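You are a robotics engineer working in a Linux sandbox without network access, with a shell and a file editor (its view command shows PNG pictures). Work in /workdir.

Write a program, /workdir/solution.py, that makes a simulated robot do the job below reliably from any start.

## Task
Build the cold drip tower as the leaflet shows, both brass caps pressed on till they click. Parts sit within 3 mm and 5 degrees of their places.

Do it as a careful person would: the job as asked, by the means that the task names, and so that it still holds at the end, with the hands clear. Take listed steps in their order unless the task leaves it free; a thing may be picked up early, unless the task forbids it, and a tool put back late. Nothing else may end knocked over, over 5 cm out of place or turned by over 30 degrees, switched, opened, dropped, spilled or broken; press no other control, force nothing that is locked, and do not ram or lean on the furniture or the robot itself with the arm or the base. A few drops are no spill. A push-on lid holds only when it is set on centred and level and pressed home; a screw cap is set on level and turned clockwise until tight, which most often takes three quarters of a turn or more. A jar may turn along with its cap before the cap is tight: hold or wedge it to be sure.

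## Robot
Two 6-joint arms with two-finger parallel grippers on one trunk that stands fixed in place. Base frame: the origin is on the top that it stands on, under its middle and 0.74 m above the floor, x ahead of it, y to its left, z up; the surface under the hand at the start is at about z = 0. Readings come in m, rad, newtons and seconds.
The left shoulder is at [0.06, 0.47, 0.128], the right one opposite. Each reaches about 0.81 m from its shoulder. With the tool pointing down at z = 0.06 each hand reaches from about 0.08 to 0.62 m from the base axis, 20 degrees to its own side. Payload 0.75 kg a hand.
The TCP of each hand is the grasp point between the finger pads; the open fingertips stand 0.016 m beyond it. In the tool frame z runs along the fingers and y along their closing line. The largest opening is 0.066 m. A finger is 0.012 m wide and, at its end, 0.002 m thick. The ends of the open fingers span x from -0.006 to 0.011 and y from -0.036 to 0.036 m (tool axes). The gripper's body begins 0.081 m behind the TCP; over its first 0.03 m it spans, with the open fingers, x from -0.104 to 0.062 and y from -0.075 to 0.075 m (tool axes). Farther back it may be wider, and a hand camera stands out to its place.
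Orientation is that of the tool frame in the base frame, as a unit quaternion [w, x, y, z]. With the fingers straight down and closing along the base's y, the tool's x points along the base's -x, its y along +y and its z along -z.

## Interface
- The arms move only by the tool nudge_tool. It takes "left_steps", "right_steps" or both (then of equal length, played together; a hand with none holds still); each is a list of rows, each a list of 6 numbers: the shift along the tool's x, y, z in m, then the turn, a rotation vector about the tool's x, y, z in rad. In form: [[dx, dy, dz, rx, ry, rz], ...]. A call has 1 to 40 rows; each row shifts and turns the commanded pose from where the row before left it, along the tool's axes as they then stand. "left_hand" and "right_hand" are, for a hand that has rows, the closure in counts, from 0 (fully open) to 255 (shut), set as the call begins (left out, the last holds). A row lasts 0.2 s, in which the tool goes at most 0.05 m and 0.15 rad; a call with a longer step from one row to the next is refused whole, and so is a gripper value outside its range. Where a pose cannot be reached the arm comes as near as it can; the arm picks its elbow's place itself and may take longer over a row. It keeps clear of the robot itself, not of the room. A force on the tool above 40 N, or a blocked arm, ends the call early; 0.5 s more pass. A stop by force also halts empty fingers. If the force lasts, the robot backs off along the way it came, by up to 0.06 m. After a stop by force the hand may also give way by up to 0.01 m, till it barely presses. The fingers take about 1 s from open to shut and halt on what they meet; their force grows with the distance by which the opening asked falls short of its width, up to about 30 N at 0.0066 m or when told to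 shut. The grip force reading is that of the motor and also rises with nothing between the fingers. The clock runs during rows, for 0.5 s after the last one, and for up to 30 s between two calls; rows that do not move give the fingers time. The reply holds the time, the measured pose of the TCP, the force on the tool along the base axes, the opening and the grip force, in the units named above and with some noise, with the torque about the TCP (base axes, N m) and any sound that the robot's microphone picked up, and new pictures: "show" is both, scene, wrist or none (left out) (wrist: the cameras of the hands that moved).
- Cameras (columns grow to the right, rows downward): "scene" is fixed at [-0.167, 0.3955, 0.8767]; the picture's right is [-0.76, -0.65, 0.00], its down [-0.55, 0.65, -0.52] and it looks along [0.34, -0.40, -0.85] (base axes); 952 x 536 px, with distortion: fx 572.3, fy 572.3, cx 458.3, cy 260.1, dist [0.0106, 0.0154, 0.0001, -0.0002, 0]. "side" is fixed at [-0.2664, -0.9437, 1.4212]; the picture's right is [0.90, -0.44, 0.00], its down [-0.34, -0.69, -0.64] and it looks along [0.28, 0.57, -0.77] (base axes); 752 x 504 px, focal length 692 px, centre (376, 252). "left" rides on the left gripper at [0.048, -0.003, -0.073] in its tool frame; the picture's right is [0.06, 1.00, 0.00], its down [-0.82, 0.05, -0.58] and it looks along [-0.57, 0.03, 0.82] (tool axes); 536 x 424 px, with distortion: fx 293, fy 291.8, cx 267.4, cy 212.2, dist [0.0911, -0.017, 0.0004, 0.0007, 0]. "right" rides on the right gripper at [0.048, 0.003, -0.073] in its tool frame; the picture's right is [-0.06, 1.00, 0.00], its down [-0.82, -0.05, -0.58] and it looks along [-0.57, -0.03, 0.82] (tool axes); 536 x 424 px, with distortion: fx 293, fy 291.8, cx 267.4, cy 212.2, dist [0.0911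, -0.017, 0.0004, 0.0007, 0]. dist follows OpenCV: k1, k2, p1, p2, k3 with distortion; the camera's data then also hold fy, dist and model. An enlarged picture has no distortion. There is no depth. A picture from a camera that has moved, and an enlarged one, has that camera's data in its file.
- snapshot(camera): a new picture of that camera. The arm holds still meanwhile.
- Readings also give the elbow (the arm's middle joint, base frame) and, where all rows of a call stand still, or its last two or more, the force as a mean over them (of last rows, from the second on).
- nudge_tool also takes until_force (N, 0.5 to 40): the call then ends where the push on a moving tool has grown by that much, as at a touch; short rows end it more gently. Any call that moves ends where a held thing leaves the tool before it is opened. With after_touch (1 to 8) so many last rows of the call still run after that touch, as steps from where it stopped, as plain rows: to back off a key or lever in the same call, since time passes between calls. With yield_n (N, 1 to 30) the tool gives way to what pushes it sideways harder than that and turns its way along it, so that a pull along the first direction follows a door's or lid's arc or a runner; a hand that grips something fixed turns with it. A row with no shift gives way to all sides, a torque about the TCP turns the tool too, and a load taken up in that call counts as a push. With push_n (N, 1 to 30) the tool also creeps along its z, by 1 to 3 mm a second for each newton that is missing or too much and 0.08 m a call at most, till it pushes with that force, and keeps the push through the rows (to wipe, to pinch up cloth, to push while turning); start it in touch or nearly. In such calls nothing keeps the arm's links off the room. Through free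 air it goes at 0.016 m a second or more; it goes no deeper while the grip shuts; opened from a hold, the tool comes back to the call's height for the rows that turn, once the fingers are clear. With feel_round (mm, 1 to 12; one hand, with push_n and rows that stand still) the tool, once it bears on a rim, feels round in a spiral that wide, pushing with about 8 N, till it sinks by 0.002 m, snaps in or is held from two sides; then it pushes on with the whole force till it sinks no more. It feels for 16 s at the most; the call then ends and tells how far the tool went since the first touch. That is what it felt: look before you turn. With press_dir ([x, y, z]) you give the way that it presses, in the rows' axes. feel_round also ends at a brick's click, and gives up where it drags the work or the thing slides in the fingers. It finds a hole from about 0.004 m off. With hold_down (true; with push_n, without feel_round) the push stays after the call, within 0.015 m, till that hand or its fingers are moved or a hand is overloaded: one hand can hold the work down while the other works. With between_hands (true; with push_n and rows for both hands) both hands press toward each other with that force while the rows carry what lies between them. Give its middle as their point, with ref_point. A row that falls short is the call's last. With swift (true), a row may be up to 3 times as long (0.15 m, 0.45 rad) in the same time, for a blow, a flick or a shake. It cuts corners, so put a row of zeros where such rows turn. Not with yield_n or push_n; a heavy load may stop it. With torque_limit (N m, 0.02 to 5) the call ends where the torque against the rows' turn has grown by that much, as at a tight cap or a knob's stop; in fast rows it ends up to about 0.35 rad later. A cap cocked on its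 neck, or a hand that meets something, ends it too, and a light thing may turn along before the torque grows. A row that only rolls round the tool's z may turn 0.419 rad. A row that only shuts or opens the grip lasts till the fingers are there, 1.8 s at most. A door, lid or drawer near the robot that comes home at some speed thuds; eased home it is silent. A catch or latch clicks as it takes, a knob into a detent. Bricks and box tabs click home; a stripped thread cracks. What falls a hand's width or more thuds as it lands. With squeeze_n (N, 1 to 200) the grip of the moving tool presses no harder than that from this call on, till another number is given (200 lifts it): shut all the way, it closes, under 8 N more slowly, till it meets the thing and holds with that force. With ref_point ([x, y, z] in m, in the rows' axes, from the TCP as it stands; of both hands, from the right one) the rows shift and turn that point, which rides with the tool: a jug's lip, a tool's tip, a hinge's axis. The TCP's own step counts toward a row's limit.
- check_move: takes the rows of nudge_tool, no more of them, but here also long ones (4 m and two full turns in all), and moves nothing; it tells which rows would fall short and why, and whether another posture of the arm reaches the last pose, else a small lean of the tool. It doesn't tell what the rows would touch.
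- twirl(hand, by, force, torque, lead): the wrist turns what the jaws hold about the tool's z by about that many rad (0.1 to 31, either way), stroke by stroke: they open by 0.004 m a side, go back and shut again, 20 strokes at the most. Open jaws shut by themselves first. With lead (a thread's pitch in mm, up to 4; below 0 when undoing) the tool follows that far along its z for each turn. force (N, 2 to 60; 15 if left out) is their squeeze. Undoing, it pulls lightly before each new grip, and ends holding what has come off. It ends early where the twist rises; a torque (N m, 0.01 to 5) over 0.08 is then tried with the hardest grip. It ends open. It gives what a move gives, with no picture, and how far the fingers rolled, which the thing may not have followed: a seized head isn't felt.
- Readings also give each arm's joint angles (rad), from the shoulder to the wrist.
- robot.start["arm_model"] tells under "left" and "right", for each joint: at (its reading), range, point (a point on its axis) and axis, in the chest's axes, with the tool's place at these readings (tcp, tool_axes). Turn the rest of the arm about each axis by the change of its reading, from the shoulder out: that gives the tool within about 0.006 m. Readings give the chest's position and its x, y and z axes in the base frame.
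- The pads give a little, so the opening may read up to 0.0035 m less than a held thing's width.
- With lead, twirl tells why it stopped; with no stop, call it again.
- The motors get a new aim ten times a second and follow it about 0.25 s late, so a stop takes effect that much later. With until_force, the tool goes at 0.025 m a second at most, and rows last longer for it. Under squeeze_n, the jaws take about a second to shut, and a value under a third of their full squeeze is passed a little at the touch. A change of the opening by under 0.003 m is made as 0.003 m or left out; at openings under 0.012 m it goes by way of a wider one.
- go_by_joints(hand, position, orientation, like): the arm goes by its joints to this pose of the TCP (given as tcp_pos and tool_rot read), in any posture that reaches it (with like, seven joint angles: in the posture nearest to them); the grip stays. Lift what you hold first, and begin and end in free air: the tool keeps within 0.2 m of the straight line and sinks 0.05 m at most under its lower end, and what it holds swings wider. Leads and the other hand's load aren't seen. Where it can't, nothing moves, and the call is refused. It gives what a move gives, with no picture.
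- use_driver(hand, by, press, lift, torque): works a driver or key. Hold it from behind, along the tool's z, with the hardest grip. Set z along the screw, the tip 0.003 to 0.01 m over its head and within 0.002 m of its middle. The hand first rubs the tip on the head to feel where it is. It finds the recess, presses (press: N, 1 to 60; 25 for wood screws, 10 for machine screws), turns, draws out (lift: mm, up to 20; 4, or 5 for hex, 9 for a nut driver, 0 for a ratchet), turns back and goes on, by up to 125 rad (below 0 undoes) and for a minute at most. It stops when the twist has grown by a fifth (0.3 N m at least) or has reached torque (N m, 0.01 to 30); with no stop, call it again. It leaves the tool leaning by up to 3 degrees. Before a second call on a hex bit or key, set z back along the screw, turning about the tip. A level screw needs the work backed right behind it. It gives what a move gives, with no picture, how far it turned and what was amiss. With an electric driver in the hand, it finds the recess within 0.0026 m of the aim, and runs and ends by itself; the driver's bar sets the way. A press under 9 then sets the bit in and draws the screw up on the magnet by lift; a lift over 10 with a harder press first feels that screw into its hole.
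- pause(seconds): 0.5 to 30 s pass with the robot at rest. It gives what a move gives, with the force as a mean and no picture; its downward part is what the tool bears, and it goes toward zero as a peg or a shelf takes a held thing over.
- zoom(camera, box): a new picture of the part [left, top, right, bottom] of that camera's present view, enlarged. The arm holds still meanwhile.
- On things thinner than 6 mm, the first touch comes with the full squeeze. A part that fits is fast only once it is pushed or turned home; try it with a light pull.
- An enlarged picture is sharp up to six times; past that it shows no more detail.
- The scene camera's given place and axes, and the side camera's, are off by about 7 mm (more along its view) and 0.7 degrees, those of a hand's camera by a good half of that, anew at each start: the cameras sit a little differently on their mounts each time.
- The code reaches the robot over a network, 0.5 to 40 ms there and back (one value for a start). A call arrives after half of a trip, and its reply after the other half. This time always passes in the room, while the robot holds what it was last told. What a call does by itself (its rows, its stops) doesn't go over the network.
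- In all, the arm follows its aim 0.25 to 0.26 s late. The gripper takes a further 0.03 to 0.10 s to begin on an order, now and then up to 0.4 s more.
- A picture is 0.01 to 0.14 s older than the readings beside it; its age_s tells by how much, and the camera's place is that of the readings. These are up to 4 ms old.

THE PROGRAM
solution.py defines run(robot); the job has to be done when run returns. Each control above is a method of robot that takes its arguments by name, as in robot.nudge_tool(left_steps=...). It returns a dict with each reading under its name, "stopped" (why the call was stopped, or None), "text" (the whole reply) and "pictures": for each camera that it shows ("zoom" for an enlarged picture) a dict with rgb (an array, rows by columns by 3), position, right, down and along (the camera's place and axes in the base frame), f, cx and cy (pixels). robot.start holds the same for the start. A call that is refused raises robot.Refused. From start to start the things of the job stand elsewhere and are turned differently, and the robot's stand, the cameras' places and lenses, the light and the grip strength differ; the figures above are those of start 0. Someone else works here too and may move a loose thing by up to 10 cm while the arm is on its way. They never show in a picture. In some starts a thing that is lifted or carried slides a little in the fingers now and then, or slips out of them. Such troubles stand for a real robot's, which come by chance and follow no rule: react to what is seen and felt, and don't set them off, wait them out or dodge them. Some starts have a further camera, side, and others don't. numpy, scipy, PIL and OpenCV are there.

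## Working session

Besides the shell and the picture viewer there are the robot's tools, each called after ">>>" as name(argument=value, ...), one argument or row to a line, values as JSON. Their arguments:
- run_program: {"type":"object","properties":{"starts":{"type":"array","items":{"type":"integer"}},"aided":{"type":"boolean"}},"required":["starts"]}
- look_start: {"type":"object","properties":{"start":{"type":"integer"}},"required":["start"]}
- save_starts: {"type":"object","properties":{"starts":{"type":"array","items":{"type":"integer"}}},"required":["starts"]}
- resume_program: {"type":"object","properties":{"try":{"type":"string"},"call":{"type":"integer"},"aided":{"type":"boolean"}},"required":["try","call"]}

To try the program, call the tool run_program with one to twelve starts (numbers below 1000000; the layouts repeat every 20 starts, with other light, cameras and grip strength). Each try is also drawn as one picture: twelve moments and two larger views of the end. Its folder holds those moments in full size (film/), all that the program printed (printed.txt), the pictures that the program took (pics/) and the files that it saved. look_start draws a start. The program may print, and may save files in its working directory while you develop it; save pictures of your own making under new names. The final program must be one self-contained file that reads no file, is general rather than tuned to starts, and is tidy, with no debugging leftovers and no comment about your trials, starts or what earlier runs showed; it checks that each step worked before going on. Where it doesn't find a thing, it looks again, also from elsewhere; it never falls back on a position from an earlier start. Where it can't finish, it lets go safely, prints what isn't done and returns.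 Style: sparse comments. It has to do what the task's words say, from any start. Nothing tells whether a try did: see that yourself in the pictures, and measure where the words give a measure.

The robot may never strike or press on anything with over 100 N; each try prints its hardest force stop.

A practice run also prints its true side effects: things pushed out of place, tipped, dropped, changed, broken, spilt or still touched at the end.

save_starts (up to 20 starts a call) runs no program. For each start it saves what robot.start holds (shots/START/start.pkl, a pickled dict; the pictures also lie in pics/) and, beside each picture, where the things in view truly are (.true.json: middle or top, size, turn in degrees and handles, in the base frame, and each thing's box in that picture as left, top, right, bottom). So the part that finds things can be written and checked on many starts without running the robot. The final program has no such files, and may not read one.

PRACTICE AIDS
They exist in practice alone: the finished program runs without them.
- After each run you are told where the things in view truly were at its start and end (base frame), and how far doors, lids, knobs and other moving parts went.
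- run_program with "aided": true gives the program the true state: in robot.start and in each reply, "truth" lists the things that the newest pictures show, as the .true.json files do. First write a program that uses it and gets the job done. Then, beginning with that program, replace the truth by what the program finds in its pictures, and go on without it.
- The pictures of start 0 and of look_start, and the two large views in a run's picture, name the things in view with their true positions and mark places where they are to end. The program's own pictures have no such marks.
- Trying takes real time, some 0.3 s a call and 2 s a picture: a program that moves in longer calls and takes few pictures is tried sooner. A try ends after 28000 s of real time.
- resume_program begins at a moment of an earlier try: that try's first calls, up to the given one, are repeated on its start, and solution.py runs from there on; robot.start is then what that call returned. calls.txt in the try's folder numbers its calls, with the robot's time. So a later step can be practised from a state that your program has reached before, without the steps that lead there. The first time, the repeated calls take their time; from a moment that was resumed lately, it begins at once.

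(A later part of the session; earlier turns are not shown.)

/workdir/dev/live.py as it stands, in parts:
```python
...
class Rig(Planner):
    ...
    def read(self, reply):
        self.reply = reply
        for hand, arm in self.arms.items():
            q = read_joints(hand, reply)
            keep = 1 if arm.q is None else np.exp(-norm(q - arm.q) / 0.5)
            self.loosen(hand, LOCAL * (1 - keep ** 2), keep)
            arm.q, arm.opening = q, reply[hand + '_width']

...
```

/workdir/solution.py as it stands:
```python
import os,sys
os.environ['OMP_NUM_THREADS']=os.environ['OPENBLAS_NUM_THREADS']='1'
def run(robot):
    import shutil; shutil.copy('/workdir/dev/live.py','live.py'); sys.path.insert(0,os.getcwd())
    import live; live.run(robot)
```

```bash
cd /workdir; cat dev/m7.py
```

```text
# Handling a part

STIFFNESS = np.array([200, 200, 350, 60, 130, 60])


class Hands(Scout):
    def holds(self, hand, thing):
        return -(10 if thing.kind == 'needle' else 5) < self.arms[hand].opening / MM - GRIPS[thing.kind][0] < 2.5

    def attach(self, hand, thing):
        """The closed fingers have centred the thing between them."""
        H = inv(self.tcp(hand)) @ self.where(thing)
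        pad = np.array([4, 0, 16 - GRIPS[thing.kind][2]]) * MM
        held = apply(inv(H), pad) * [bool(thing.shape.slabs), 0, 1]
        if thing.shape.slabs:
            turn = np.cross(H[:3, 1], [0, np.sign(H[1, 1]), 0])
        else:
            turn = np.cross(H[:3, 2], H[:3, 2] * [1, 0, 1])
            H = H @ pose(R=about(2, np.arctan2(-H[1, 0], H[1, 1])))
        R = rot(turn) @ H[:3, :3]
        H = pose(apply(H, held) * [1, 0, 1] - R @ held, R)
        A = adjoint(inv(H) @ pose(pad))
        self.set(thing, H, A @ spread([1.2, 0.5, 1.2], [1, 2.5, 1]) @ A.T, hand)
        self.arms[hand].load = thing

    def watch(self, hand, hands=SIDE):
        """Looks, and allows for the held thing having slid between the fingers."""
        thing = self.arms[hand].load
        A = adjoint(inv(self.where(thing)) @ pose([0.004, 0, 0.01]))
        self.look(hands, [(thing, A @ spread([3, 0.5, 3], [1.5, 8, 1.5]) @ A.T)])

    def approach(self, hand, thing, G, opening):
        """Brings the tool to this pose on the thing, checking on the way that the thing is still there."""
        planned = self.where(thing)
        goals = backed(planned @ G, [BACK, 0])
        roomy = np.isfinite(self.toll(hand, goals[None, :1], OPEN)[0])
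        self.travel(hand, self.solve(hand, goals), OPEN if roomy else opening)
        for distance, doubt in ((22 * MM, 3), (0, 1.5)):
            self.look([hand], [(thing, jiggle(thing, doubt, doubt))])
            if not self.present(thing, least=0.55 if thing.kind == 'deck' else 0.3):
                self.lose(thing)
                raise Trouble(f'the {thing.kind} is not where it was')
            if norm(apply(self.where(thing), thing.shape.middle) - apply(planned, thing.shape.middle)) > 6 * MM:
                raise Trouble(f'the {thing.kind} has shifted')
            self.settle(thing)
            self.glide(hand, backed(self.where(thing) @ G, [distance])[0], 8 * MM if distance else 5 * MM,
                       **jaws(hand, opening))
        for allowed in (1.2, 1.6, 2.2, 3.5):
            if norm(gap(self.tcp(hand), self.where(thing) @ G)[:3]) < allowed * MM:
                return
            if norm(self.reply[hand + '_ft_force']) > 20:
                break
            self.glide(hand, self.where(thing) @ G)
        raise Trouble(f'the hand does not get to the {thing.kind}')

    def free(self, thing):
        """Slides a thing that cannot be taken where it lies to a better place."""
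        options = list(self.shoves(thing))
        if not options:
            self.lose(thing)
            raise Trouble('there is no way to take it')
        _, hand, G, stroke = min(options, key=first)
        self.hand = hand
        self.approach(hand, thing, G, 0)
        self.lose(thing)
        self.glide(hand, shifted(self.tcp(hand), stroke), 4 * MM)
        self.glide(hand, backed(self.tcp(hand), [BACK])[0])
        self.recover(hand)

    def take(self, hand, thing, G):
        self.approach(hand, thing, G, gaping(thing.kind))
        self.grip(hand, 0)
        if not self.holds(hand, thing):
            self.lose(thing)
            raise Trouble(f'the {thing.kind} is not in the grip')
        self.taken = self.where(thing), self.tcp(hand)
        self.attach(hand, thing)
        self.glide(hand, shifted(self.tcp(hand), UP * RISE))

    def offset(self, hand, seat):
        """Pose of the held thing from its seat."""
        return inv(seat) @ self.tcp(hand) @ self.where(self.arms[hand].load)

    def over(self, hand, seat, spots):
        """Poses of the tool that hold the thing upright at these spots over its seat."""
        thing, R = self.arms[hand].load, upright(self.offset(hand, seat))[:3, :3]
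        if thing.shape.slabs:
            R = about(2, np.pi * (R[0, 0] < 0))
        return seat @ pose(spots, R) @ inv(self.where(thing))

    def steer(self, hand, seat, height, **options):
        self.glide(hand, self.over(hand, seat, UP * height), 5 * MM, **options)
        return self.offset(hand, seat)[2, 3]

    def stir(self, hand, seat, height, radius):
        """Bears down lightly while going round in a circle."""
        angles = np.linspace(0, 2 * np.pi, 9)[1:] + self.rng.uniform(0, 2 * np.pi)
        spots = np.r_[np.c_[radius * np.cos(angles), radius * np.sin(angles), np.full(8, height)], [UP * height]]
        self.follow({hand: self.solve(hand, self.over(hand, seat, spots))}, learn=False)
        return self.offset(hand, seat)[2, 3]

    def sink(self, hand, seat, gate, height):
        """Lowers the held thing through a gate to this height over its seat, feeling round where it catches."""
        now, tries = self.offset(hand, seat)[2, 3], 0
        while now > height + (1.2 if tries < 2 else 2.5) * MM and tries < 7:
            if tries == 3:
                self.watch(hand)
                now = self.offset(hand, seat)[2, 3]
            before, stride = now, 6 * MM if now > gate - 3 * MM else 10 * MM
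            if tries:
                now = self.stir(hand, seat, max(now - 3.5 * MM, height - 2 * MM), (0.4 + 0.4 * tries) * MM)
            else:
                now = self.steer(hand, seat, max(now - stride, height - 1.5 * MM), learn=False)
            tries = 0 if now < before - 1.5 * MM else tries + 1
        return now < height + 3.5 * MM

    def press(self, hand, seat):
        """Pushes the held cap down from the shoulder till it clicks, with each joint braced for its share."""
        arm = self.arms[hand]
        q, levers, height = arm.q, -jacobian(arm.side, arm.q)[2], self.offset(hand, seat)[2, 3]
        way = np.eye(6)[1]
        for force in (6, 11, 16, 21, 26, 31):
            if not self.clicked:
                self.send({hand: arm.rows([q + arm.lag(q, way) + way * height / levers[1] + force * levers / STIFFNESS])})
        arm.way = np.zeros(6)
        self.send({hand: arm.rows(np.linspace(arm.aim, arm.q + arm.lag(arm.q, arm.way), 4)[1:])})

    def release(self, hand, parent=None):
        arm, thing = self.arms[hand], self.arms[hand].load
        T = self.tcp(hand) @ self.where(thing)
        self.grip(hand, min(GRIPS[thing.kind][0] * MM + 12 * MM, OPEN))
        arm.load = None
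        self.set(thing, inv(self.where(parent)) @ T if parent else T, jiggle(thing, 1.5, 2), parent)
        with contextlib.suppress(Trouble):
            self.glide(hand, backed(self.tcp(hand), [BACK])[0], 12 * MM)

    def posture(self, hand, goals, entry):
        """The best pose of the tool for setting the held thing on the first goal it can, and the postures round it."""
        thing = self.arms[hand].load
        for goal in goals:
            places = spins(thing, goal) @ inv(self.where(thing))
            tolls = self.place_toll(hand, thing, places, entry)
            if np.isfinite(tolls.min()):
                T = places[tolls.argmin()]
                return T, self.solve(hand, np.concatenate([raised(T, [entry + RISE, 0]), backed(T, [BACK])]))
        raise Trouble(f'there is no way to set down the {thing.kind}')

    def refuges(self, thing):
        """Where to put the held thing back: as it stood, on a free place, or as it now lies in the hand."""
        home, T = self.taken
        if home[2, 3] < 25 * MM and thing.shape.height < 70 * MM:
            yield home
        yield from itertools.islice(self.havens(thing), 60)
        T = T @ self.where(thing)
        yield shifted(T, UP * (apply(home, thing.shape.skin)[:, 2].min() - apply(T, thing.shape.skin)[:, 2].min()))

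    def set_down(self, hand, goals):
        thing = self.arms[hand].load
        self.watch(hand, [hand])
        T, q = self.posture(hand, (shifted(goal, UP * 2 * MM) for goal in goals), 0)
        goal = T @ self.where(thing)
        self.travel(hand, q)
        self.watch(hand, [hand])
        for height, learn in ((8 * MM, True), (-3 * MM, False)):
            self.glide(hand, shifted(goal, UP * height) @ inv(self.where(thing)), 5 * MM, learn=learn)
        self.release(hand)
        self.look([hand], [(thing, jiggle(thing, 3, 4))])
        if not self.present(thing):
            self.lose(thing)

    def rise(self, hand, height):
        """Goes straight up, or as nearly so as the arm can."""
        T, side = self.tcp(hand), SIDE[hand]
        inward = (shoulder(side) - T[:3, 3]) * [1, 1, 0]
        for share, drift in itertools.product((1, 0.5), (0, 0.5, 1.5)):
            goal = shifted(T, share * height * (UP + drift * inward))
            if np.isfinite(strain(self.solve(hand, goal))):
                return self.glide(hand, goal)

    def recover(self, hand):
        """Puts back what the hand holds and lifts it clear."""
        arm = self.arms[hand]
        for attempt in range(5):
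            with contextlib.suppress(Trouble):
                if arm.load:
                    self.grip(hand, 0)
                if arm.load and self.holds(hand, arm.load) and attempt < 3:
                    self.rise(hand, 70 * MM)
                    self.set_down(hand, self.refuges(arm.load))
                elif arm.load:
                    self.lose(arm.load)
                    arm.load = None
                self.grip(hand, max(arm.opening, 30 * MM))
                return self.rise(hand, max(0.15 - self.tcp(hand)[2, 3], 40 * MM))


# The job

# Kind, distance from the middle, height of the seat, what centres it, and the heights over the seat at which it enters
STEPS = [
    ('carafe', 0, 14, 'base', [6]),
    ('white lid', 0, 68, 'carafe', [6]),
    ('dark post', 72, 20, 'base', [13]),
    ('deck', 0, 104, 'dark post', [23]),
    ('chamber', 0, 102, 'deck', [12]),
    ('plunger', 0, 118, 'chamber', [38]),
    ('black lid', 0, 150, 'chamber', [22, 6]),
    ('pale post', 72, 114, 'dark post', [13]),
    ('deck', 0, 184, 'pale post', [23]),
    ('cap', 72, 194, 'pale post', [13]),
    ('glass', 0, 182, 'deck', [12]),
    ('needle', 0, 178, 'glass', [64, 8]),
    ('blue lid', 0, 236, 'glass', [24, 6]),
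]


class Slot:
    """A place in the tower."""

    def __init__(self, kind, x, z, carriers, gates):
        self.kind, self.carriers, self.gates = kind, carriers, np.array(gates) * MM
        self.spot, self.thing = np.array([x, 0, z]) * MM, None


class Job(Hands):
    def lay_out(self):
        """The slots in the leaflet's order; of a pair, the one farther from the parts comes first."""
        slots, base = [], self.where(self.base)
        for kind, x, z, carrier, gates in STEPS:
            near = shoulder(-np.sign(sum(self.where(t)[1, 3] for t in self.things if t.kind == kind)))
            far = 1 if base[:3, 0] @ (base[:3, 3] - near) > 0 else -1
            for side in (far, -far)[:1 + bool(x)]:
                under = [s for s in slots if s.kind == carrier and s.spot[0] * side * x >= 0]
                slots.append(Slot(kind, side * x, z, under[-1 - (kind == 'deck'):], gates))
        return slots

    def seat(self, slot):
        """Where the slot's part belongs, as the parts under it stand."""
        base = self.where(self.base)
        tops = np.array([apply(inv(base) @ self.where(s.thing), UP * s.thing.shape.height) for s in slot.carriers])
        spot, yaw = slot.spot.copy(), 0
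        if slot.carriers:
            spot[:2] = tops[:, :2].mean(0)
        if len(slot.carriers) == 2:
            yaw = np.arctan((tops[0, 1] - tops[1, 1]) / (tops[0, 0] - tops[1, 0]))
        return base @ pose(spot, about(2, yaw))

    def choose(self, slot, parts):
        """The part for a slot, the hand and grip, and a stopover if there is no direct way; or None."""
        seat, entry = self.seat(slot), slot.gates[0]
        options = [(*self.grasp(part, self.where(part), seat, entry), None) for part in parts]
        costs = np.array([option[0] for option in options])
        if slot.kind == 'deck' and len(parts) == 2:
            upper = shifted(seat, UP * 80 * MM)
            costs += [min(self.grasp(part, self.where(part), upper, entry)[0], 20) for part in parts[::-1]]
        if not np.isfinite(costs).any():
            options = [self.stopover(part, seat, entry) for part in parts]
            costs = np.array([option[0] for option in options])
        return (parts[costs.argmin()], *options[costs.argmin()][1:]) if np.isfinite(costs).any() else None

    def carry(self, hand, slot):
        """Brings the held thing over its slot, and the other hand's camera beside it."""
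        T, q = self.posture(hand, [self.seat(slot)], slot.gates[0])
        target = self.seat(slot)[:3, 3] + UP * slot.gates[-1]
        bearing = ((T @ mount(SIDE[hand]))[:3, 3] - target)[:2]
        post = self.lookout(other(hand), target, self.bulk(hand, np.r_[q, [self.arms[hand].q]]),
                            lambda bearings: 2.5 * (bearings @ bearing / norm(bearing) + 0.35) ** 2)
        self.travel(other(hand), rest_posture(other(hand)) if post is None else post, OPEN)
        self.travel(hand, q)
        self.watch(hand)
        if not self.present(*self.tower()):
            self.stale = True
            raise Trouble('the tower is not where it was')

    def insert(self, hand, slot):
        cap, self.clicked = slot.kind == 'cap', False
        for above in (14 * MM, 5 * MM):
            self.steer(hand, self.seat(slot), slot.gates[0] + above)
        try:
            for gate, height in zip(slot.gates, list(slot.gates[1:] + 5 * MM) + [3 * MM * cap]):
                self.watch(hand)
                if not self.sink(hand, self.seat(slot), gate, height):
                    raise Trouble('it does not go in')
            if cap:
                self.press(hand, self.seat(slot))
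        except Trouble:
            if not (cap and self.clicked):
                raise
        if cap and not self.clicked:
            raise Trouble('it does not click')

    def centre(self, hand, slot):
        """Slides a vessel, which has play in its deck, onto the tower's axis."""
        self.watch(hand)
        place = self.where(self.base) @ pose(slot.spot)
        for _ in range(3):
            if norm(self.offset(hand, place)[:2, 3]) > 0.7 * MM:
                self.steer(hand, place, 0.3 * MM)

    def sits(self, slot, thing):
        E = inv(self.seat(slot)) @ self.where(thing)
        return abs(E[2, 3]) < 2 * MM and norm(E[:2, 3]) < 4 * MM and lean(E) < 3.5

    def adopt(self, slot, thing):
        """Counts the thing as built in; from now on it goes with the base."""
        base, seat = inv(self.where(self.base)), self.seat(slot)
        if thing.parent is None:
            self.set(thing, base @ self.where(thing), jiggle(thing, 1, 1), self.base)
        T = base @ seat @ pose(R=upright(inv(seat) @ self.where(thing))[:3, :3])
        self.pin_down(thing, T, [0.7, 0.7, 0.2], [0.15, 0.15, 99])
        slot.thing = thing

    def inspect(self, slot, thing):
        for part in self.tower()[1:]:
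            self.loosen(part, jiggle(part, [0.3, 0.3, 0.05], 0.1))
        self.look(SIDE, [(thing, jiggle(thing, 2, 3))])
        if slot.kind == 'cap' or (self.present(thing) and self.sits(slot, thing)):
            return self.adopt(slot, thing)
        if self.present(thing):
            self.set(thing, self.where(thing), jiggle(thing, 1, 1))
        else:
            self.lose(thing)
        raise Trouble('it does not sit right')

    def fill(self, slot):
        """One go at building a part in; it may end with the part only brought to a better place."""
        if self.stale or not self.loose([slot.kind]):
            self.rescan(self.hand, [(slot.kind, self.seat(slot))])
        parts = self.loose([slot.kind])
        if not parts:
            raise Trouble('it is not seen')
        for thing in parts:
            if slot.kind != 'cap' and self.sits(slot, thing):
                return self.adopt(slot, thing)
        way = self.choose(slot, parts)
        if way is None:
            return self.free(parts[0])
        thing, self.hand, G, stopover = way
        self.take(self.hand, thing, G)
        if stopover is not None:
            return self.set_down(self.hand, [stopover])
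        self.carry(self.hand, slot)
        self.insert(self.hand, slot)
        if slot.kind in ('chamber', 'glass'):
            self.centre(self.hand, slot)
        self.release(self.hand, self.base)
        self.inspect(slot, thing)

    def build(self):
        """Builds the tower; returns the kinds of the parts that are not in place."""
        self.hand = 'left'
        if not any(self.survey(lower) for lower in (0, 0.02, 0.04)):
            raise Trouble('the base and the parts are not seen')
        self.slots = self.lay_out()
        for slot in self.slots:
            self.shunned = []
            for _ in range(14):
                try:
                    if slot.thing is None:
                        self.fill(slot)
                except Trouble as trouble:
                    print(f'{slot.kind}: {trouble}')
                    self.shunned.append({hand: arm.q for hand, arm in self.arms.items()})
                    self.recover(self.hand)
            if slot.thing is None:
                break
        return self.review()

    def review(self):
        """Looks the tower over and takes the hands away."""
        views = []
        for hand in SIDE:
            with contextlib.suppress(Trouble):
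                views += self.circle(hand)
        for hand in SIDE:
            with contextlib.suppress(Trouble):
                self.travel(hand, rest_posture(hand))
        self.seen = self.fit(views, self.things)[1]
        return [slot.kind for slot in self.slots if slot.thing is None or not self.present(slot.thing, least=0.2)]


def run(robot):
    job = Job(robot)
    try:
        undone = job.build()
        print('Not in place: ' + ', '.join(undone) if undone else 'The tower is built and both caps have clicked.')
    except (Trouble, robot.Refused) as trouble:
        print(f'The tower is not finished: {trouble}')
        with contextlib.suppress(robot.Refused):
            job.recover(job.hand)
```

```bash
cd /workdir; cat dev/m[1-7].py > solution.py; python3 -c "import ast;ast.parse(open('solution.py').read())"; python3 -m pyflakes solution.py 2>&1 | head; awk 'length>124' solution.py | wc -l; grep -n "open(\|pickle\|np.load\|np.save\|imwrite\|truth" solution.py; cat runs/032_start111/log.txt | grep -n -i -B8 -A12 "no way" | cut -c1-200 | head -60; cat dev/t58.py
```

```text
python3.13: No module named pyflakes
1
222-  look 74 c351 t514  l:cap0.40 r:cap0.66
223-FILL 12 cap call 351 cpu 103
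224- take left cap at [393.9 116.5 9.7] lean 90 tilt 1.35
225-  look 75 c353 t519  l:cap0.52
226-  look 76 c355 t522  l:cap0.46
227-    glide gap [-0.1 -1.2 1.6] [0.1 0.2 -0.2] F [0.5 -0.7 1.3] dq [1.2 3.4 -11.8 1.4 11.4 -3.9] q [0.9 0.7 1.2 -0.2 1.4 -0.7] cmd-q [-2.9 1.5 -15.6 1.0 12.0 -4.5]
228-    glide gap [-0.5 -1.0 1.4] [0.0 0.1 -0.2] F [-3.8 5.0 -0.6] dq [1.9 0.6 -6.1 0.2 6.5 -3.0] q [0.9 0.7 1.2 -0.2 1.4 -0.7] cmd-q [-0.3 0.5 -34.6 0.6 17.8 -5.6]
229-  gripped width 19.0 force 25.8 inhand [13.2 0.0 10.9] ax [-55.9 -0.0 -12.5]
230:  TROUBLE there is no way to set down the cap
231-  look 77 c363 t534  inhand [14.2 0.0 9.1] ax [-56.4 0.2 -10.0] l:cap0.34
232-  look 78 c365 t536  inhand [14.2 0.0 9.0] ax [-56.4 0.2 -9.9] l:cap0.35
233-  look 79 c370 t542  l:cap0.53
234- take left cap at [393.6 115.8 10.5] lean 90 tilt 1.35
235-  look 80 c374 t548  l:cap0.54
236-    glide gap [0.8 -2.3 1.4] [-0.2 0.0 -0.1] F [0.9 -1.7 2.1] dq [0.8 6.1 -16.5 2.1 8.3 -1.9] q [0.9 0.7 1.1 -0.2 1.5 -0.7] cmd-q [-4.1 4.6 -25.2 0.7 13.3 -1.9]
237-  look 81 c376 t550  l:cap0.46
238-  gripped width 19.0 force 25.7 inhand [14.2 0.0 11.3] ax [-56.0 -0.0 -12.4]
239-  look 82 c383 t565  inhand [14.8 0.1 10.9] ax [-56.0 0.2 -12.3] off [-1.9 -1.8 50.1] [-0.3 -0.8] l:cap0.44 r:cap0.63 r:cap0.62
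240-   steer [27.0]  -> [-0.0 -0.8 24.5] [-0.1 -0.6] F [1.8 -0.4 1.4]
241-   steer [18.0]  -> [-0.6 0.5 16.3] [-0.3 -0.4] F [0.6 -0.9 0.8]
242-  look 83 c387 t569  inhand [14.6 0.1 11.5] ax [-55.8 0.1 -13.1] off [-0.3 0.7 16.1] [-0.8 0.3] l:cap0.50 r:cap0.65
import re,glob,sys,collections,numpy as np
S=collections.defaultdict(list); ST=collections.Counter(); L=collections.defaultdict(list)
for f in sum([glob.glob(f'/workdir/runs/{p}*/log.txt') for p in sys.argv[1:]],[]):
    for l in open(f):
        if l.startswith('FILL'): kind=' '.join(l.split(' call')[0].split()[2:])
        if 'stir' in l[:9]: ST[kind]+=1
        m=re.match(r'   (steer|stir).*-> \[([^\]]*)\]',l)
        if m: last=[float(x) for x in m[2].split()]
        m=re.match(r' SITS (\w+) ([a-z ]+) \[(.*)\] ([\d.]+) ([-\d.]+)',l)
        if m: S[m[2]].append([float(x) for x in m[3].split()]+[float(m[4]),float(m[5])]+last)
for k,a in S.items():
    a=np.array(a); r=np.hypot(a[:,0],a[:,1]); print(f'{k:10s} n{len(a)} r med {np.median(r):.1f} max {r.max():.1f} | last steer r med {np.median(np.hypot(a[:,5],a[:,6])):.1f} max {np.hypot(a[:,5],a[:,6]).max():.1f} z {a[:,7].min():.1f}..{a[:,7].max():.1f} | diff {np.median(np.hypot(*(a[:,:2]-a[:,5:7]).T)):.1f} | z {a[:,2].min():.1f}..{a[:,2].max():.1f} lean max {a[:,3].max()} sup min {a[:,4].min()} stirs {ST[k]}')
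```

>>> run_program(
  starts=[114,115,116,117,118,119,120,121,122,123,124,125],
)

```text
start 114: the program ran to its end; ended at 637 s after 439 calls; force stops 0; side effects: none; picture: runs/033_start114/film.png
truly, at the start (base frame, m): drip tower base middle [0.23, -0.007, 0.017], turned -99.0 degrees; long dark post middle [0.368, 0.33, 0.064], turned -90.0 degrees; short pale post middle [0.368, -0.31, 0.057], turned -90.0 degrees; wooden deck middle [0.465, 0.315, 0.015], turned 109.0 degrees; long dark post middle [0.368, 0.27, 0.064], turned -90.0 degrees; short pale post middle [0.368, -0.37, 0.057], turned -90.0 degrees; wooden deck middle [0.436, -0.305, 0.015], turned -90.0 degrees; glass carafe middle [0.363, 0.17, 0.04], turned -90.0 degrees; white carafe lid middle [0.191, 0.24, 0.013], turned 72.0 degrees; amber coffee chamber middle [0.305, 0.428, 0.024], turned -3.0 degrees; filter plunger middle [0.307, 0.258, 0.037], turned -172.0 degrees; black chamber lid middle [0.216, 0.327, 0.017], turned -126.0 degrees; blue water glass middle [0.177, -0.158, 0.03], turned 89.0 degrees; drip needle middle [0.278, -0.393, 0.051], turned -95.0 degrees; blue lid middle [0.267, -0.294, 0.017], turned -124.0 degrees; brass cap middle [0.306, 0.162, 0.021], turned 151.0 degrees
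truly, at the end (base frame, m): drip tower base middle [0.23, -0.007, 0.017], turned -99.0 degrees; long dark post middle [0.218, -0.078, 0.074], turned -177.0 degrees; short pale post middle [0.218, -0.078, 0.161], turned -36.0 degrees; wooden deck middle [0.229, -0.007, 0.109], turned 81.0 degrees; long dark post middle [0.241, 0.064, 0.074], turned -135.0 degrees; short pale post middle [0.241, 0.064, 0.161], turned 7.0 degrees; wooden deck middle [0.23, -0.007, 0.189], turned -100.0 degrees; glass carafe middle [0.229, -0.007, 0.044], turned -113.0 degrees; white carafe lid middle [0.229, -0.008, 0.075], turned 177.0 degrees; amber coffee chamber middle [0.23, -0.007, 0.129], turned 58.0 degrees; filter plunger middle [0.23, -0.007, 0.145], turned 154.0 degrees; black chamber lid middle [0.23, -0.007, 0.157], turned 86.0 degrees; blue water glass middle [0.23, -0.006, 0.212], turned 49.0 degrees; drip needle middle [0.23, -0.006, 0.219], turned -98.0 degrees; blue lid middle [0.23, -0.006, 0.243], turned -150.0 degrees; brass cap middle [0.218, -0.078, 0.205], turned 158.0 degrees
The tower is built and both caps have clicked.

start 115: the program ran to its end; ended at 782 s after 525 calls; force stops 0; side effects: none; picture: runs/033_start115/film.png
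truly, at the start (base frame, m): drip tower base middle [0.329, -0.068, 0.017], turned -10.0 degrees; long dark post middle [0.368, 0.33, 0.064], turned -90.0 degrees; short pale post middle [0.368, -0.31, 0.057], turned -90.0 degrees; wooden deck middle [0.436, 0.265, 0.015], turned -90.0 degrees; long dark post middle [0.368, 0.27, 0.064], turned -90.0 degrees; short pale post middle [0.368, -0.37, 0.057], turned -90.0 degrees; wooden deck middle [0.461, -0.367, 0.015], turned -111.0 degrees; glass carafe middle [0.378, 0.103, 0.037], turned 28.0 degrees; white carafe lid middle [0.267, 0.182, 0.017], turned -81.0 degrees; amber coffee chamber middle [0.293, 0.325, 0.037], turned -90.0 degrees; filter plunger middle [0.293, 0.245, 0.037], turned -90.0 degrees; black chamber lid middle [0.205, 0.268, 0.017], turned 158.0 degrees; blue water glass middle [0.268, -0.22, 0.04], turned -90.0 degrees; drip needle middle [0.325, -0.222, 0.051], turned -8.0 degrees; blue lid middle [0.279, -0.304, 0.017], turned -96.0 degrees; brass cap middle [0.441, 0.118, 0.021], turned 96.0 degrees
truly, at the end (base frame, m): drip tower base middle [0.329, -0.068, 0.017], turned -10.0 degrees; long dark post middle [0.258, -0.055, 0.074], turned -138.0 degrees; short pale post middle [0.258, -0.055, 0.161], turned -42.0 degrees; wooden deck middle [0.329, -0.068, 0.109], turned 170.0 degrees; long dark post middle [0.4, -0.081, 0.074], turned -133.0 degrees; short pale post middle [0.4, -0.08, 0.161], turned -50.0 degrees; wooden deck middle [0.329, -0.068, 0.189], turned 170.0 degrees; glass carafe middle [0.328, -0.068, 0.044], turned 52.0 degrees; white carafe lid middle [0.328, -0.066, 0.075], turned -68.0 degrees; amber coffee chamber middle [0.329, -0.067, 0.129], turned -179.0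 degrees; filter plunger middle [0.329, -0.066, 0.145], turned -135.0 degrees; black chamber lid middle [0.328, -0.068, 0.157], turned -134.0 degrees; blue water glass middle [0.329, -0.067, 0.212], turned -47.0 degrees; drip needle middle [0.329, -0.067, 0.219], turned 37.0 degrees; blue lid middle [0.33, -0.067, 0.243], turned -6.0 degrees; brass cap middle [0.258, -0.055, 0.205], turned 29.0 degrees
deck: a straight move is out of reach
cap: the cap is not where it was
cap: the move was cut short: stopped in row 7 (right hand): the held thing left the tool; the commanded pose is now the measured one
The tower is built and both caps have clicked.

start 116: the program ran to its end; ended at 742 s after 483 calls; force stops 0; side effects: none; picture: runs/033_start116/film.png
truly, at the start (base frame, m): drip tower base middle [0.306, -0.084, 0.017], turned 179.0 degrees; long dark post middle [0.368, 0.33, 0.064], turned -90.0 degrees; short pale post middle [0.368, -0.31, 0.057], turned -90.0 degrees; wooden deck middle [0.436, 0.265, 0.015], turned -90.0 degrees; long dark post middle [0.368, 0.27, 0.064], turned -90.0 degrees; short pale post middle [0.368, -0.37, 0.057], turned -90.0 degrees; wooden deck middle [0.462, -0.38, 0.015], turned -60.0 degrees; glass carafe middle [0.379, 0.124, 0.04], turned -32.0 degrees; white carafe lid middle [0.226, 0.141, 0.017], turned -125.0 degrees; amber coffee chamber middle [0.293, 0.325, 0.037], turned -90.0 degrees; filter plunger middle [0.293, 0.245, 0.037], turned -90.0 degrees; black chamber lid middle [0.189, 0.285, 0.013], turned -53.0 degrees; blue water glass middle [0.141, -0.044, 0.03], turned -47.0 degrees; drip needle middle [0.295, -0.394, 0.051], turned 167.0 degrees; blue lid middle [0.268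, -0.33, 0.017], turned -90.0 degrees; brass cap middle [0.371, 0.236, 0.021], turned -87.0 degrees
truly, at the end (base frame, m): drip tower base middle [0.306, -0.084, 0.017], turned 179.0 degrees; long dark post middle [0.378, -0.086, 0.074], turned -103.0 degrees; short pale post middle [0.235, -0.083, 0.161], turned -60.0 degrees; wooden deck middle [0.306, -0.084, 0.189], turned -1.0 degrees; long dark post middle [0.234, -0.083, 0.074], turned -123.0 degrees; short pale post middle [0.378, -0.086, 0.161], turned -58.0 degrees; wooden deck middle [0.307, -0.085, 0.109], turned 179.0 degrees; glass carafe middle [0.307, -0.085, 0.044], turned -42.0 degrees; white carafe lid middle [0.307, -0.085, 0.075], turned -159.0 degrees; amber coffee chamber middle [0.306, -0.085, 0.129], turned -86.0 degrees; filter plunger middle [0.306, -0.086, 0.145], turned -24.0 degrees; black chamber lid middle [0.307, -0.085, 0.157], turned 66.0 degrees; blue water glass middle [0.306, -0.085, 0.212], turned -20.0 degrees; drip needle middle [0.306, -0.086, 0.219], turned 158.0 degrees; blue lid middle [0.306, -0.086, 0.243], turned -128.0 degrees; brass cap middle [0.235, -0.083, 0.205], turned -96.0 degrees
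plunger: the plunger is not where it was
The tower is built and both caps have clicked.

start 117: the program ran to its end; ended at 669 s after 459 calls; force stops 0; side effects: none; picture: runs/033_start117/film.png
truly, at the start (base frame, m): drip tower base middle [0.304, -0.001, 0.017], turned -31.0 degrees; long dark post middle [0.368, 0.33, 0.064], turned -90.0 degrees; short pale post middle [0.368, -0.31, 0.057], turned -90.0 degrees; wooden deck middle [0.436, 0.265, 0.015], turned -90.0 degrees; long dark post middle [0.368, 0.27, 0.064], turned -90.0 degrees; short pale post middle [0.368, -0.37, 0.057], turned -90.0 degrees; wooden deck middle [0.436, -0.305, 0.015], turned -90.0 degrees; glass carafe middle [0.363, 0.17, 0.04], turned -90.0 degrees; white carafe lid middle [0.282, 0.167, 0.017], turned -92.0 degrees; amber coffee chamber middle [0.293, 0.325, 0.037], turned -90.0 degrees; filter plunger middle [0.293, 0.245, 0.037], turned -90.0 degrees; black chamber lid middle [0.178, 0.217, 0.007], turned -95.0 degrees; blue water glass middle [0.158, -0.157, 0.03], turned 66.0 degrees; drip needle middle [0.329, -0.205, 0.051], turned 126.0 degrees; blue lid middle [0.268, -0.33, 0.017], turned -90.0 degrees; brass cap middle [0.447, 0.117, 0.021], turned 103.0 degrees
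truly, at the end (base frame, m): drip tower base middle [0.304, -0.001, 0.017], turned -31.0 degrees; long dark post middle [0.366, -0.038, 0.074], turned -104.0 degrees; short pale post middle [0.365, -0.038, 0.161], turned -67.0 degrees; wooden deck middle [0.304, -0.002, 0.189], turned -31.0 degrees; long dark post middle [0.243, 0.036, 0.074], turned -121.0 degrees; short pale post middle [0.243, 0.036, 0.161], turned -14.0 degrees; wooden deck middle [0.305, -0.001, 0.109], turned 149.0 degrees; glass carafe middle [0.305, -0.002, 0.044], turned -108.0 degrees; white carafe lid middle [0.305, -0.003, 0.075], turned -101.0 degrees; amber coffee chamber middle [0.304, -0.001, 0.129], turned -135.0 degrees; filter plunger middle [0.304, -0.001, 0.145], turned -79.0 degrees; black chamber lid middle [0.305, -0.002, 0.157], turned 16.0 degrees; blue water glass middle [0.303, -0.002, 0.212], turned 18.0 degrees; drip needle middle [0.303, -0.002, 0.219], turned -177.0 degrees; blue lid middle [0.303, -0.002, 0.243], turned -145.0 degrees; brass cap middle [0.243, 0.036, 0.205], turned 63.0 degrees
cap: the hand does not get to the cap
The tower is built and both caps have clicked.

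start 118: the program ran to its end; ended at 630 s after 445 calls; force stops 0; side effects: none; picture: runs/033_start118/film.png
truly, at the start (base frame, m): drip tower base middle [0.296, 0.0, 0.017], turned 6.0 degrees; long dark post middle [0.368, 0.38, 0.064], turned -90.0 degrees; short pale post middle [0.369, -0.25, 0.057], turned -89.0 degrees; wooden deck middle [0.436, 0.315, 0.015], turned -90.0 degrees; long dark post middle [0.368, 0.32, 0.064], turned -90.0 degrees; short pale post middle [0.37, -0.31, 0.057], turned -89.0 degrees; wooden deck middle [0.479, -0.325, 0.014], turned -123.0 degrees; glass carafe middle [0.363, 0.22, 0.04], turned -90.0 degrees; white carafe lid middle [0.269, 0.179, 0.017], turned -53.0 degrees; amber coffee chamber middle [0.293, 0.375, 0.037], turned -90.0 degrees; filter plunger middle [0.293, 0.295, 0.037], turned -90.0 degrees; black chamber lid middle [0.182, 0.347, 0.009], turned 55.0 degrees; blue water glass middle [0.136, 0.021, 0.03], turned -161.0 degrees; drip needle middle [0.327, -0.137, 0.051], turned 114.0 degrees; blue lid middle [0.294, -0.343, 0.017], turned -133.0 degrees; brass cap middle [0.423, 0.167, 0.021], turned 90.0 degrees
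truly, at the end (base frame, m): drip tower base middle [0.296, 0.0, 0.017], turned 6.0 degrees; long dark post middle [0.367, 0.008, 0.074], turned -120.0 degrees; short pale post middle [0.367, 0.008, 0.161], turned -92.0 degrees; wooden deck middle [0.296, 0.0, 0.109], turned 6.0 degrees; long dark post middle [0.224, -0.007, 0.074], turned -163.0 degrees; short pale post middle [0.224, -0.007, 0.161], turned -24.0 degrees; wooden deck middle [0.296, 0.001, 0.189], turned -174.0 degrees; glass carafe middle [0.295, 0.0, 0.044], turned -107.0 degrees; white carafe lid middle [0.296, 0.0, 0.075], turned -83.0 degrees; amber coffee chamber middle [0.296, 0.0, 0.129], turned -122.0 degrees; filter plunger middle [0.297, 0.0, 0.145], turned -115.0 degrees; black chamber lid middle [0.296, -0.001, 0.157], turned 177.0 degrees; blue water glass middle [0.295, 0.001, 0.212], turned -132.0 degrees; drip needle middle [0.295, 0.001, 0.219], turned 85.0 degrees; blue lid middle [0.295, 0.001, 0.243], turned -36.0 degrees; brass cap middle [0.367, 0.008, 0.205], turned 39.0 degrees
The tower is built and both caps have clicked.

start 119: the program ran to its end; ended at 637 s after 443 calls; force stops 0; side effects: none; picture: runs/033_start119/film.png
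truly, at the start (base frame, m): drip tower base middle [0.333, -0.022, 0.017], turned 107.0 degrees; long dark post middle [0.368, 0.33, 0.064], turned -90.0 degrees; short pale post middle [0.368, -0.31, 0.057], turned -90.0 degrees; wooden deck middle [0.436, 0.265, 0.015], turned -90.0 degrees; long dark post middle [0.368, 0.27, 0.064], turned -90.0 degrees; short pale post middle [0.368, -0.37, 0.057], turned -90.0 degrees; wooden deck middle [0.436, -0.305, 0.015], turned -90.0 degrees; glass carafe middle [0.363, 0.17, 0.04], turned -90.0 degrees; white carafe lid middle [0.147, 0.238, 0.007], turned 167.0 degrees; amber coffee chamber middle [0.293, 0.325, 0.037], turned -90.0 degrees; filter plunger middle [0.293, 0.245, 0.037], turned -90.0 degrees; black chamber lid middle [0.197, 0.324, 0.015], turned 122.0 degrees; blue water glass middle [0.184, -0.096, 0.03], turned 173.0 degrees; drip needle middle [0.281, -0.41, 0.041], turned 179.0 degrees; blue lid middle [0.331, -0.205, 0.017], turned 171.0 degrees; brass cap middle [0.306, 0.167, 0.021], turned 108.0 degrees
truly, at the end (base frame, m): drip tower base middle [0.333, -0.022, 0.017], turned 107.0 degrees; long dark post middle [0.312, 0.047, 0.074], turned -134.0 degrees; short pale post middle [0.355, -0.09, 0.161], turned -71.0 degrees; wooden deck middle [0.334, -0.022, 0.109], turned -73.0 degrees; long dark post middle [0.354, -0.09, 0.074], turned -142.0 degrees; short pale post middle [0.312, 0.047, 0.161], turned -10.0 degrees; wooden deck middle [0.334, -0.022, 0.189], turned -73.0 degrees; glass carafe middle [0.334, -0.022, 0.044], turned -104.0 degrees; white carafe lid middle [0.333, -0.022, 0.075], turned -119.0 degrees; amber coffee chamber middle [0.333, -0.021, 0.129], turned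 -124.0 degrees; filter plunger middle [0.332, -0.021, 0.145], turned -141.0 degrees; black chamber lid middle [0.333, -0.021, 0.157], turned -102.0 degrees; blue water glass middle [0.334, -0.02, 0.212], turned 125.0 degrees; drip needle middle [0.335, -0.02, 0.219], turned -49.0 degrees; blue lid middle [0.334, -0.021, 0.243], turned 146.0 degrees; brass cap middle [0.355, -0.09, 0.205], turned -179.0 degrees
The tower is built and both caps have clicked.

start 120: the program ran to its end; ended at 1432 s after 735 calls; force stops 1, the hardest at 47 N; side effects: none; picture: runs/033_start120/film.png
truly, at the start (base frame, m): drip tower base middle [0.186, -0.062, 0.017], turned -9.0 degrees; long dark post middle [0.318, 0.33, 0.064], turned -90.0 degrees; short pale post middle [0.318, -0.31, 0.057], turned -90.0 degrees; wooden deck middle [0.386, 0.265, 0.015], turned -90.0 degrees; long dark post middle [0.318, 0.27, 0.064], turned -90.0 degrees; short pale post middle [0.318, -0.37, 0.057], turned -90.0 degrees; wooden deck middle [0.384, -0.233, 0.015], turned 88.0 degrees; glass carafe middle [0.327, 0.099, 0.037], turned 5.0 degrees; white carafe lid middle [0.176, 0.228, 0.017], turned 79.0 degrees; amber coffee chamber middle [0.212, 0.351, 0.037], turned 123.0 degrees; filter plunger middle [0.244, 0.196, 0.037], turned -97.0 degrees; black chamber lid middle [0.124, 0.298, 0.007], turned -166.0 degrees; blue water glass middle [0.218, -0.22, 0.04], turned -90.0 degrees; drip needle middle [0.291, -0.225, 0.051], turned -32.0 degrees; blue lid middle [0.241, -0.34, 0.017], turned -90.0 degrees; brass cap middle [0.399, 0.105, 0.011], turned 115.0 degrees
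truly, at the end (base frame, m): drip tower base middle [0.186, -0.062, 0.017], turned -9.0 degrees; long dark post middle [0.256, -0.073, 0.074], turned -153.0 degrees; short pale post middle [0.114, -0.051, 0.161], turned 30.0 degrees; wooden deck middle [-0.006, 0.195, 0.005], turned -71.0 degrees; long dark post middle [0.114, -0.051, 0.074], turned 119.0 degrees; short pale post middle [0.257, -0.073, 0.161], turned -37.0 degrees; wooden deck middle [0.186, -0.062, 0.109], turned 171.0 degrees; glass carafe middle [0.186, -0.062, 0.044], turned -67.0 degrees; white carafe lid middle [0.185, -0.062, 0.075], turned 86.0 degrees; amber coffee chamber middle [0.185, -0.063, 0.129], turned -50.0 degrees; filter plunger middle [0.185, -0.063, 0.145], turned -103.0 degrees; black chamber lid middle [0.184, -0.064, 0.157], turned -102.0 degrees; blue water glass middle [0.218, -0.22, 0.04], turned -90.0 degrees; drip needle middle [0.291, -0.225, 0.051], turned -32.0 degrees; blue lid middle [0.241, -0.34, 0.017], turned -90.0 degrees; brass cap middle [0.399, 0.105, 0.011], turned 115.0 degrees
carafe: the move was cut short: stopped in row 5 (right hand): the held thing left the tool; the commanded pose is now the measured one
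deck: the move was cut short: stopped in row 38 (right hand): the held thing left the tool; the commanded pose is now the measured one
deck: the hand does not get to the deck
deck: there is no way to take it
deck: the deck is not where it was
Not in place: deck, cap, cap, glass, needle, blue lid

start 121: the program ran to its end; ended at 727 s after 493 calls; force stops 0; side effects: none; picture: runs/033_start121/film.png
truly, at the start (base frame, m): drip tower base middle [0.245, -0.008, 0.017], turned -149.0 degrees; long dark post middle [0.368, 0.33, 0.064], turned -90.0 degrees; short pale post middle [0.368, -0.31, 0.057], turned -90.0 degrees; wooden deck middle [0.436, 0.265, 0.015], turned -90.0 degrees; long dark post middle [0.368, 0.27, 0.064], turned -90.0 degrees; short pale post middle [0.368, -0.37, 0.057], turned -90.0 degrees; wooden deck middle [0.469, -0.4, 0.014], turned 115.0 degrees; glass carafe middle [0.363, 0.17, 0.04], turned -90.0 degrees; white carafe lid middle [0.147, 0.3, 0.007], turned -120.0 degrees; amber coffee chamber middle [0.288, 0.36, 0.037], turned -81.0 degrees; filter plunger middle [0.293, 0.245, 0.037], turned -90.0 degrees; black chamber lid middle [0.272, 0.18, 0.017], turned 151.0 degrees; blue water glass middle [0.268, -0.22, 0.04], turned -90.0 degrees; drip needle middle [0.353, -0.413, 0.041], turned -75.0 degrees; blue lid middle [0.285, -0.391, 0.017], turned 138.0 degrees; brass cap middle [0.397, 0.098, 0.01], turned -3.0 degrees
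truly, at the end (base frame, m): drip tower base middle [0.245, -0.008, 0.017], turned -149.0 degrees; long dark post middle [0.184, -0.045, 0.074], turned -164.0 degrees; short pale post middle [0.306, 0.03, 0.161], turned -17.0 degrees; wooden deck middle [0.246, -0.009, 0.109], turned -148.0 degrees; long dark post middle [0.306, 0.03, 0.074], turned -94.0 degrees; short pale post middle [0.184, -0.045, 0.161], turned -3.0 degrees; wooden deck middle [0.245, -0.008, 0.189], turned -149.0 degrees; glass carafe middle [0.246, -0.007, 0.044], turned -130.0 degrees; white carafe lid middle [0.246, -0.008, 0.075], turned -36.0 degrees; amber coffee chamber middle [0.245, -0.009, 0.129], turned -163.0 degrees; filter plunger middle [0.246, -0.009, 0.145], turned -91.0 degrees; black chamber lid middle [0.246, -0.009, 0.157], turned 134.0 degrees; blue water glass middle [0.245, -0.007, 0.212], turned -38.0 degrees; drip needle middle [0.246, -0.007, 0.219], turned 7.0 degrees; blue lid middle [0.245, -0.008, 0.243], turned 78.0 degrees; brass cap middle [0.184, -0.045, 0.205], turned -19.0 degrees
chamber: the move was cut short: stopped in row 6 (left hand): the held thing left the tool; the commanded pose is now the measured one
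The tower is built and both caps have clicked.

start 122: the program ran to its end; ended at 842 s after 521 calls; force stops 0; side effects: none; picture: runs/033_start122/film.png
truly, at the start (base frame, m): drip tower base middle [0.234, -0.057, 0.017], turned 147.0 degrees; long dark post middle [0.368, 0.28, 0.064], turned -90.0 degrees; short pale post middle [0.368, -0.36, 0.057], turned -90.0 degrees; wooden deck middle [0.436, 0.215, 0.015], turned -90.0 degrees; long dark post middle [0.368, 0.22, 0.064], turned -90.0 degrees; short pale post middle [0.368, -0.42, 0.057], turned -90.0 degrees; wooden deck middle [0.436, -0.355, 0.015], turned -90.0 degrees; glass carafe middle [0.363, 0.12, 0.04], turned -90.0 degrees; white carafe lid middle [0.229, 0.103, 0.017], turned 13.0 degrees; amber coffee chamber middle [0.257, 0.371, 0.024], turned -4.0 degrees; filter plunger middle [0.293, 0.195, 0.037], turned -90.0 degrees; black chamber lid middle [0.144, 0.214, 0.007], turned 154.0 degrees; blue water glass middle [0.147, -0.211, 0.03], turned -31.0 degrees; drip needle middle [0.384, -0.21, 0.051], turned -134.0 degrees; blue lid middle [0.302, -0.444, 0.017], turned 1.0 degrees; brass cap middle [0.381, 0.04, 0.01], turned 7.0 degrees
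truly, at the end (base frame, m): drip tower base middle [0.234, -0.057, 0.017], turned 147.0 degrees; long dark post middle [0.295, -0.096, 0.074], turned -103.0 degrees; short pale post middle [0.174, -0.017, 0.161], turned 27.0 degrees; wooden deck middle [0.234, -0.058, 0.109], turned -33.0 degrees; long dark post middle [0.174, -0.018, 0.074], turned 165.0 degrees; short pale post middle [0.295, -0.096, 0.161], turned -37.0 degrees; wooden deck middle [0.235, -0.056, 0.189], turned -33.0 degrees; glass carafe middle [0.235, -0.058, 0.044], turned -140.0 degrees; white carafe lid middle [0.235, -0.058, 0.075], turned -5.0 degrees; amber coffee chamber middle [0.235, -0.058, 0.129], turned 140.0 degrees; filter plunger middle [0.235, -0.058, 0.145], turned -163.0 degrees; black chamber lid middle [0.235, -0.058, 0.157], turned -153.0 degrees; blue water glass middle [0.235, -0.056, 0.212], turned -71.0 degrees; drip needle middle [0.235, -0.056, 0.219], turned -125.0 degrees; blue lid middle [0.235, -0.057, 0.243], turned 146.0 degrees; brass cap middle [0.295, -0.096, 0.205], turned -8.0 degrees
cap: the move was cut short: stopped in row 7 (left hand): the held thing left the tool; the commanded pose is now the measured one
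The tower is built and both caps have clicked.

start 123: the program ran to its end; ended at 731 s after 489 calls; force stops 0; side effects: none; picture: runs/033_start123/film.png
truly, at the start (base frame, m): drip tower base middle [0.338, -0.024, 0.017], turned -44.0 degrees; long dark post middle [0.368, 0.33, 0.064], turned -90.0 degrees; short pale post middle [0.368, -0.31, 0.057], turned -90.0 degrees; wooden deck middle [0.436, 0.265, 0.015], turned -90.0 degrees; long dark post middle [0.368, 0.27, 0.064], turned -90.0 degrees; short pale post middle [0.368, -0.37, 0.057], turned -90.0 degrees; wooden deck middle [0.474, -0.383, 0.014], turned -60.0 degrees; glass carafe middle [0.337, 0.146, 0.04], turned 26.0 degrees; white carafe lid middle [0.253, 0.17, 0.017], turned -90.0 degrees; amber coffee chamber middle [0.303, 0.43, 0.024], turned 1.0 degrees; filter plunger middle [0.293, 0.245, 0.037], turned -90.0 degrees; black chamber lid middle [0.182, 0.236, 0.009], turned -118.0 degrees; blue water glass middle [0.163, -0.144, 0.03], turned 116.0 degrees; drip needle middle [0.261, -0.411, 0.041], turned -54.0 degrees; blue lid middle [0.296, -0.224, 0.017], turned -118.0 degrees; brass cap middle [0.436, 0.142, 0.021], turned -90.0 degrees
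truly, at the end (base frame, m): drip tower base middle [0.338, -0.024, 0.017], turned -44.0 degrees; long dark post middle [0.286, 0.027, 0.074], turned -132.0 degrees; short pale post middle [0.39, -0.074, 0.161], turned -72.0 degrees; wooden deck middle [0.338, -0.024, 0.189], turned -44.0 degrees; long dark post middle [0.39, -0.074, 0.074], turned -135.0 degrees; short pale post middle [0.287, 0.026, 0.161], turned -40.0 degrees; wooden deck middle [0.339, -0.024, 0.109], turned 136.0 degrees; glass carafe middle [0.338, -0.024, 0.044], turned 20.0 degrees; white carafe lid middle [0.338, -0.023, 0.075], turned -116.0 degrees; amber coffee chamber middle [0.338, -0.023, 0.129], turned 145.0 degrees; filter plunger middle [0.338, -0.023, 0.145], turned -64.0 degrees; black chamber lid middle [0.338, -0.023, 0.157], turned 1.0 degrees; blue water glass middle [0.339, -0.024, 0.212], turned 73.0 degrees; drip needle middle [0.339, -0.025, 0.219], turned 73.0 degrees; blue lid middle [0.339, -0.024, 0.243], turned -64.0 degrees; brass cap middle [0.287, 0.026, 0.205], turned -83.0 degrees
plunger: the move was cut short: stopped in row 5 (left hand): the held thing left the tool; the commanded pose is now the measured one
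The tower is built and both caps have clicked.

start 124: the program ran to its end; ended at 646 s after 437 calls; force stops 0; side effects: none; picture: runs/033_start124/film.png
truly, at the start (base frame, m): drip tower base middle [0.266, 0.039, 0.017], turned 141.0 degrees; long dark post middle [0.368, 0.38, 0.064], turned -90.0 degrees; short pale post middle [0.368, -0.26, 0.057], turned -90.0 degrees; wooden deck middle [0.436, 0.315, 0.015], turned -90.0 degrees; long dark post middle [0.368, 0.32, 0.064], turned -90.0 degrees; short pale post middle [0.368, -0.32, 0.057], turned -90.0 degrees; wooden deck middle [0.436, -0.255, 0.015], turned -90.0 degrees; glass carafe middle [0.365, 0.198, 0.04], turned -90.0 degrees; white carafe lid middle [0.141, 0.263, 0.007], turned 105.0 degrees; amber coffee chamber middle [0.267, 0.481, 0.024], turned 174.0 degrees; filter plunger middle [0.297, 0.34, 0.037], turned 67.0 degrees; black chamber lid middle [0.224, 0.276, 0.017], turned -117.0 degrees; blue water glass middle [0.268, -0.126, 0.04], turned 170.0 degrees; drip needle middle [0.316, -0.19, 0.051], turned 104.0 degrees; blue lid middle [0.293, -0.278, 0.017], turned -7.0 degrees; brass cap middle [0.305, 0.232, 0.021], turned 73.0 degrees
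truly, at the end (base frame, m): drip tower base middle [0.266, 0.039, 0.017], turned 141.0 degrees; long dark post middle [0.322, -0.006, 0.074], turned -136.0 degrees; short pale post middle [0.21, 0.084, 0.161], turned 17.0 degrees; wooden deck middle [0.267, 0.039, 0.189], turned -39.0 degrees; long dark post middle [0.211, 0.084, 0.074], turned -142.0 degrees; short pale post middle [0.323, -0.007, 0.161], turned -44.0 degrees; wooden deck middle [0.267, 0.039, 0.109], turned 141.0 degrees; glass carafe middle [0.266, 0.038, 0.044], turned -117.0 degrees; white carafe lid middle [0.266, 0.037, 0.075], turned -161.0 degrees; amber coffee chamber middle [0.268, 0.04, 0.129], turned -45.0 degrees; filter plunger middle [0.267, 0.04, 0.145], turned 22.0 degrees; black chamber lid middle [0.268, 0.04, 0.157], turned -93.0 degrees; blue water glass middle [0.266, 0.039, 0.212], turned 153.0 degrees; drip needle middle [0.266, 0.039, 0.219], turned 91.0 degrees; blue lid middle [0.266, 0.039, 0.243], turned -33.0 degrees; brass cap middle [0.323, -0.007, 0.205], turned -1.0 degrees
The tower is built and both caps have clicked.

start 125: the program ran to its end; ended at 666 s after 458 calls; force stops 0; side effects: none; picture: runs/033_start125/film.png
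truly, at the start (base frame, m): drip tower base middle [0.305, -0.037, 0.017], turned 89.0 degrees; long dark post middle [0.368, 0.33, 0.064], turned -90.0 degrees; short pale post middle [0.368, -0.31, 0.057], turned -90.0 degrees; wooden deck middle [0.436, 0.265, 0.015], turned -90.0 degrees; long dark post middle [0.368, 0.27, 0.064], turned -90.0 degrees; short pale post middle [0.368, -0.37, 0.057], turned -90.0 degrees; wooden deck middle [0.481, -0.398, 0.011], turned 60.0 degrees; glass carafe middle [0.363, 0.17, 0.04], turned -90.0 degrees; white carafe lid middle [0.258, 0.132, 0.017], turned 47.0 degrees; amber coffee chamber middle [0.228, 0.431, 0.024], turned 0.0 degrees; filter plunger middle [0.308, 0.312, 0.037], turned -25.0 degrees; black chamber lid middle [0.183, 0.304, 0.009], turned -45.0 degrees; blue water glass middle [0.173, -0.142, 0.03], turned -64.0 degrees; drip needle middle [0.337, -0.232, 0.051], turned -11.0 degrees; blue lid middle [0.263, -0.404, 0.017], turned 134.0 degrees; brass cap middle [0.436, 0.142, 0.021], turned -90.0 degrees
truly, at the end (base frame, m): drip tower base middle [0.305, -0.037, 0.017], turned 89.0 degrees; long dark post middle [0.304, -0.109, 0.074], turned -155.0 degrees; short pale post middle [0.307, 0.035, 0.161], turned -19.0 degrees; wooden deck middle [0.306, -0.036, 0.189], turned -91.0 degrees; long dark post middle [0.307, 0.035, 0.074], turned -119.0 degrees; short pale post middle [0.305, -0.109, 0.161], turned -43.0 degrees; wooden deck middle [0.305, -0.038, 0.109], turned 89.0 degrees; glass carafe middle [0.304, -0.038, 0.044], turned -106.0 degrees; white carafe lid middle [0.304, -0.038, 0.075], turned 18.0 degrees; amber coffee chamber middle [0.305, -0.038, 0.129], turned -150.0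 degrees; filter plunger middle [0.305, -0.038, 0.145], turned -100.0 degrees; black chamber lid middle [0.304, -0.038, 0.157], turned 60.0 degrees; blue water glass middle [0.306, -0.037, 0.212], turned -106.0 degrees; drip needle middle [0.306, -0.038, 0.219], turned 32.0 degrees; blue lid middle [0.306, -0.037, 0.243], turned -94.0 degrees; brass cap middle [0.307, 0.035, 0.205], turned -137.0 degrees
The tower is built and both caps have clicked.
```

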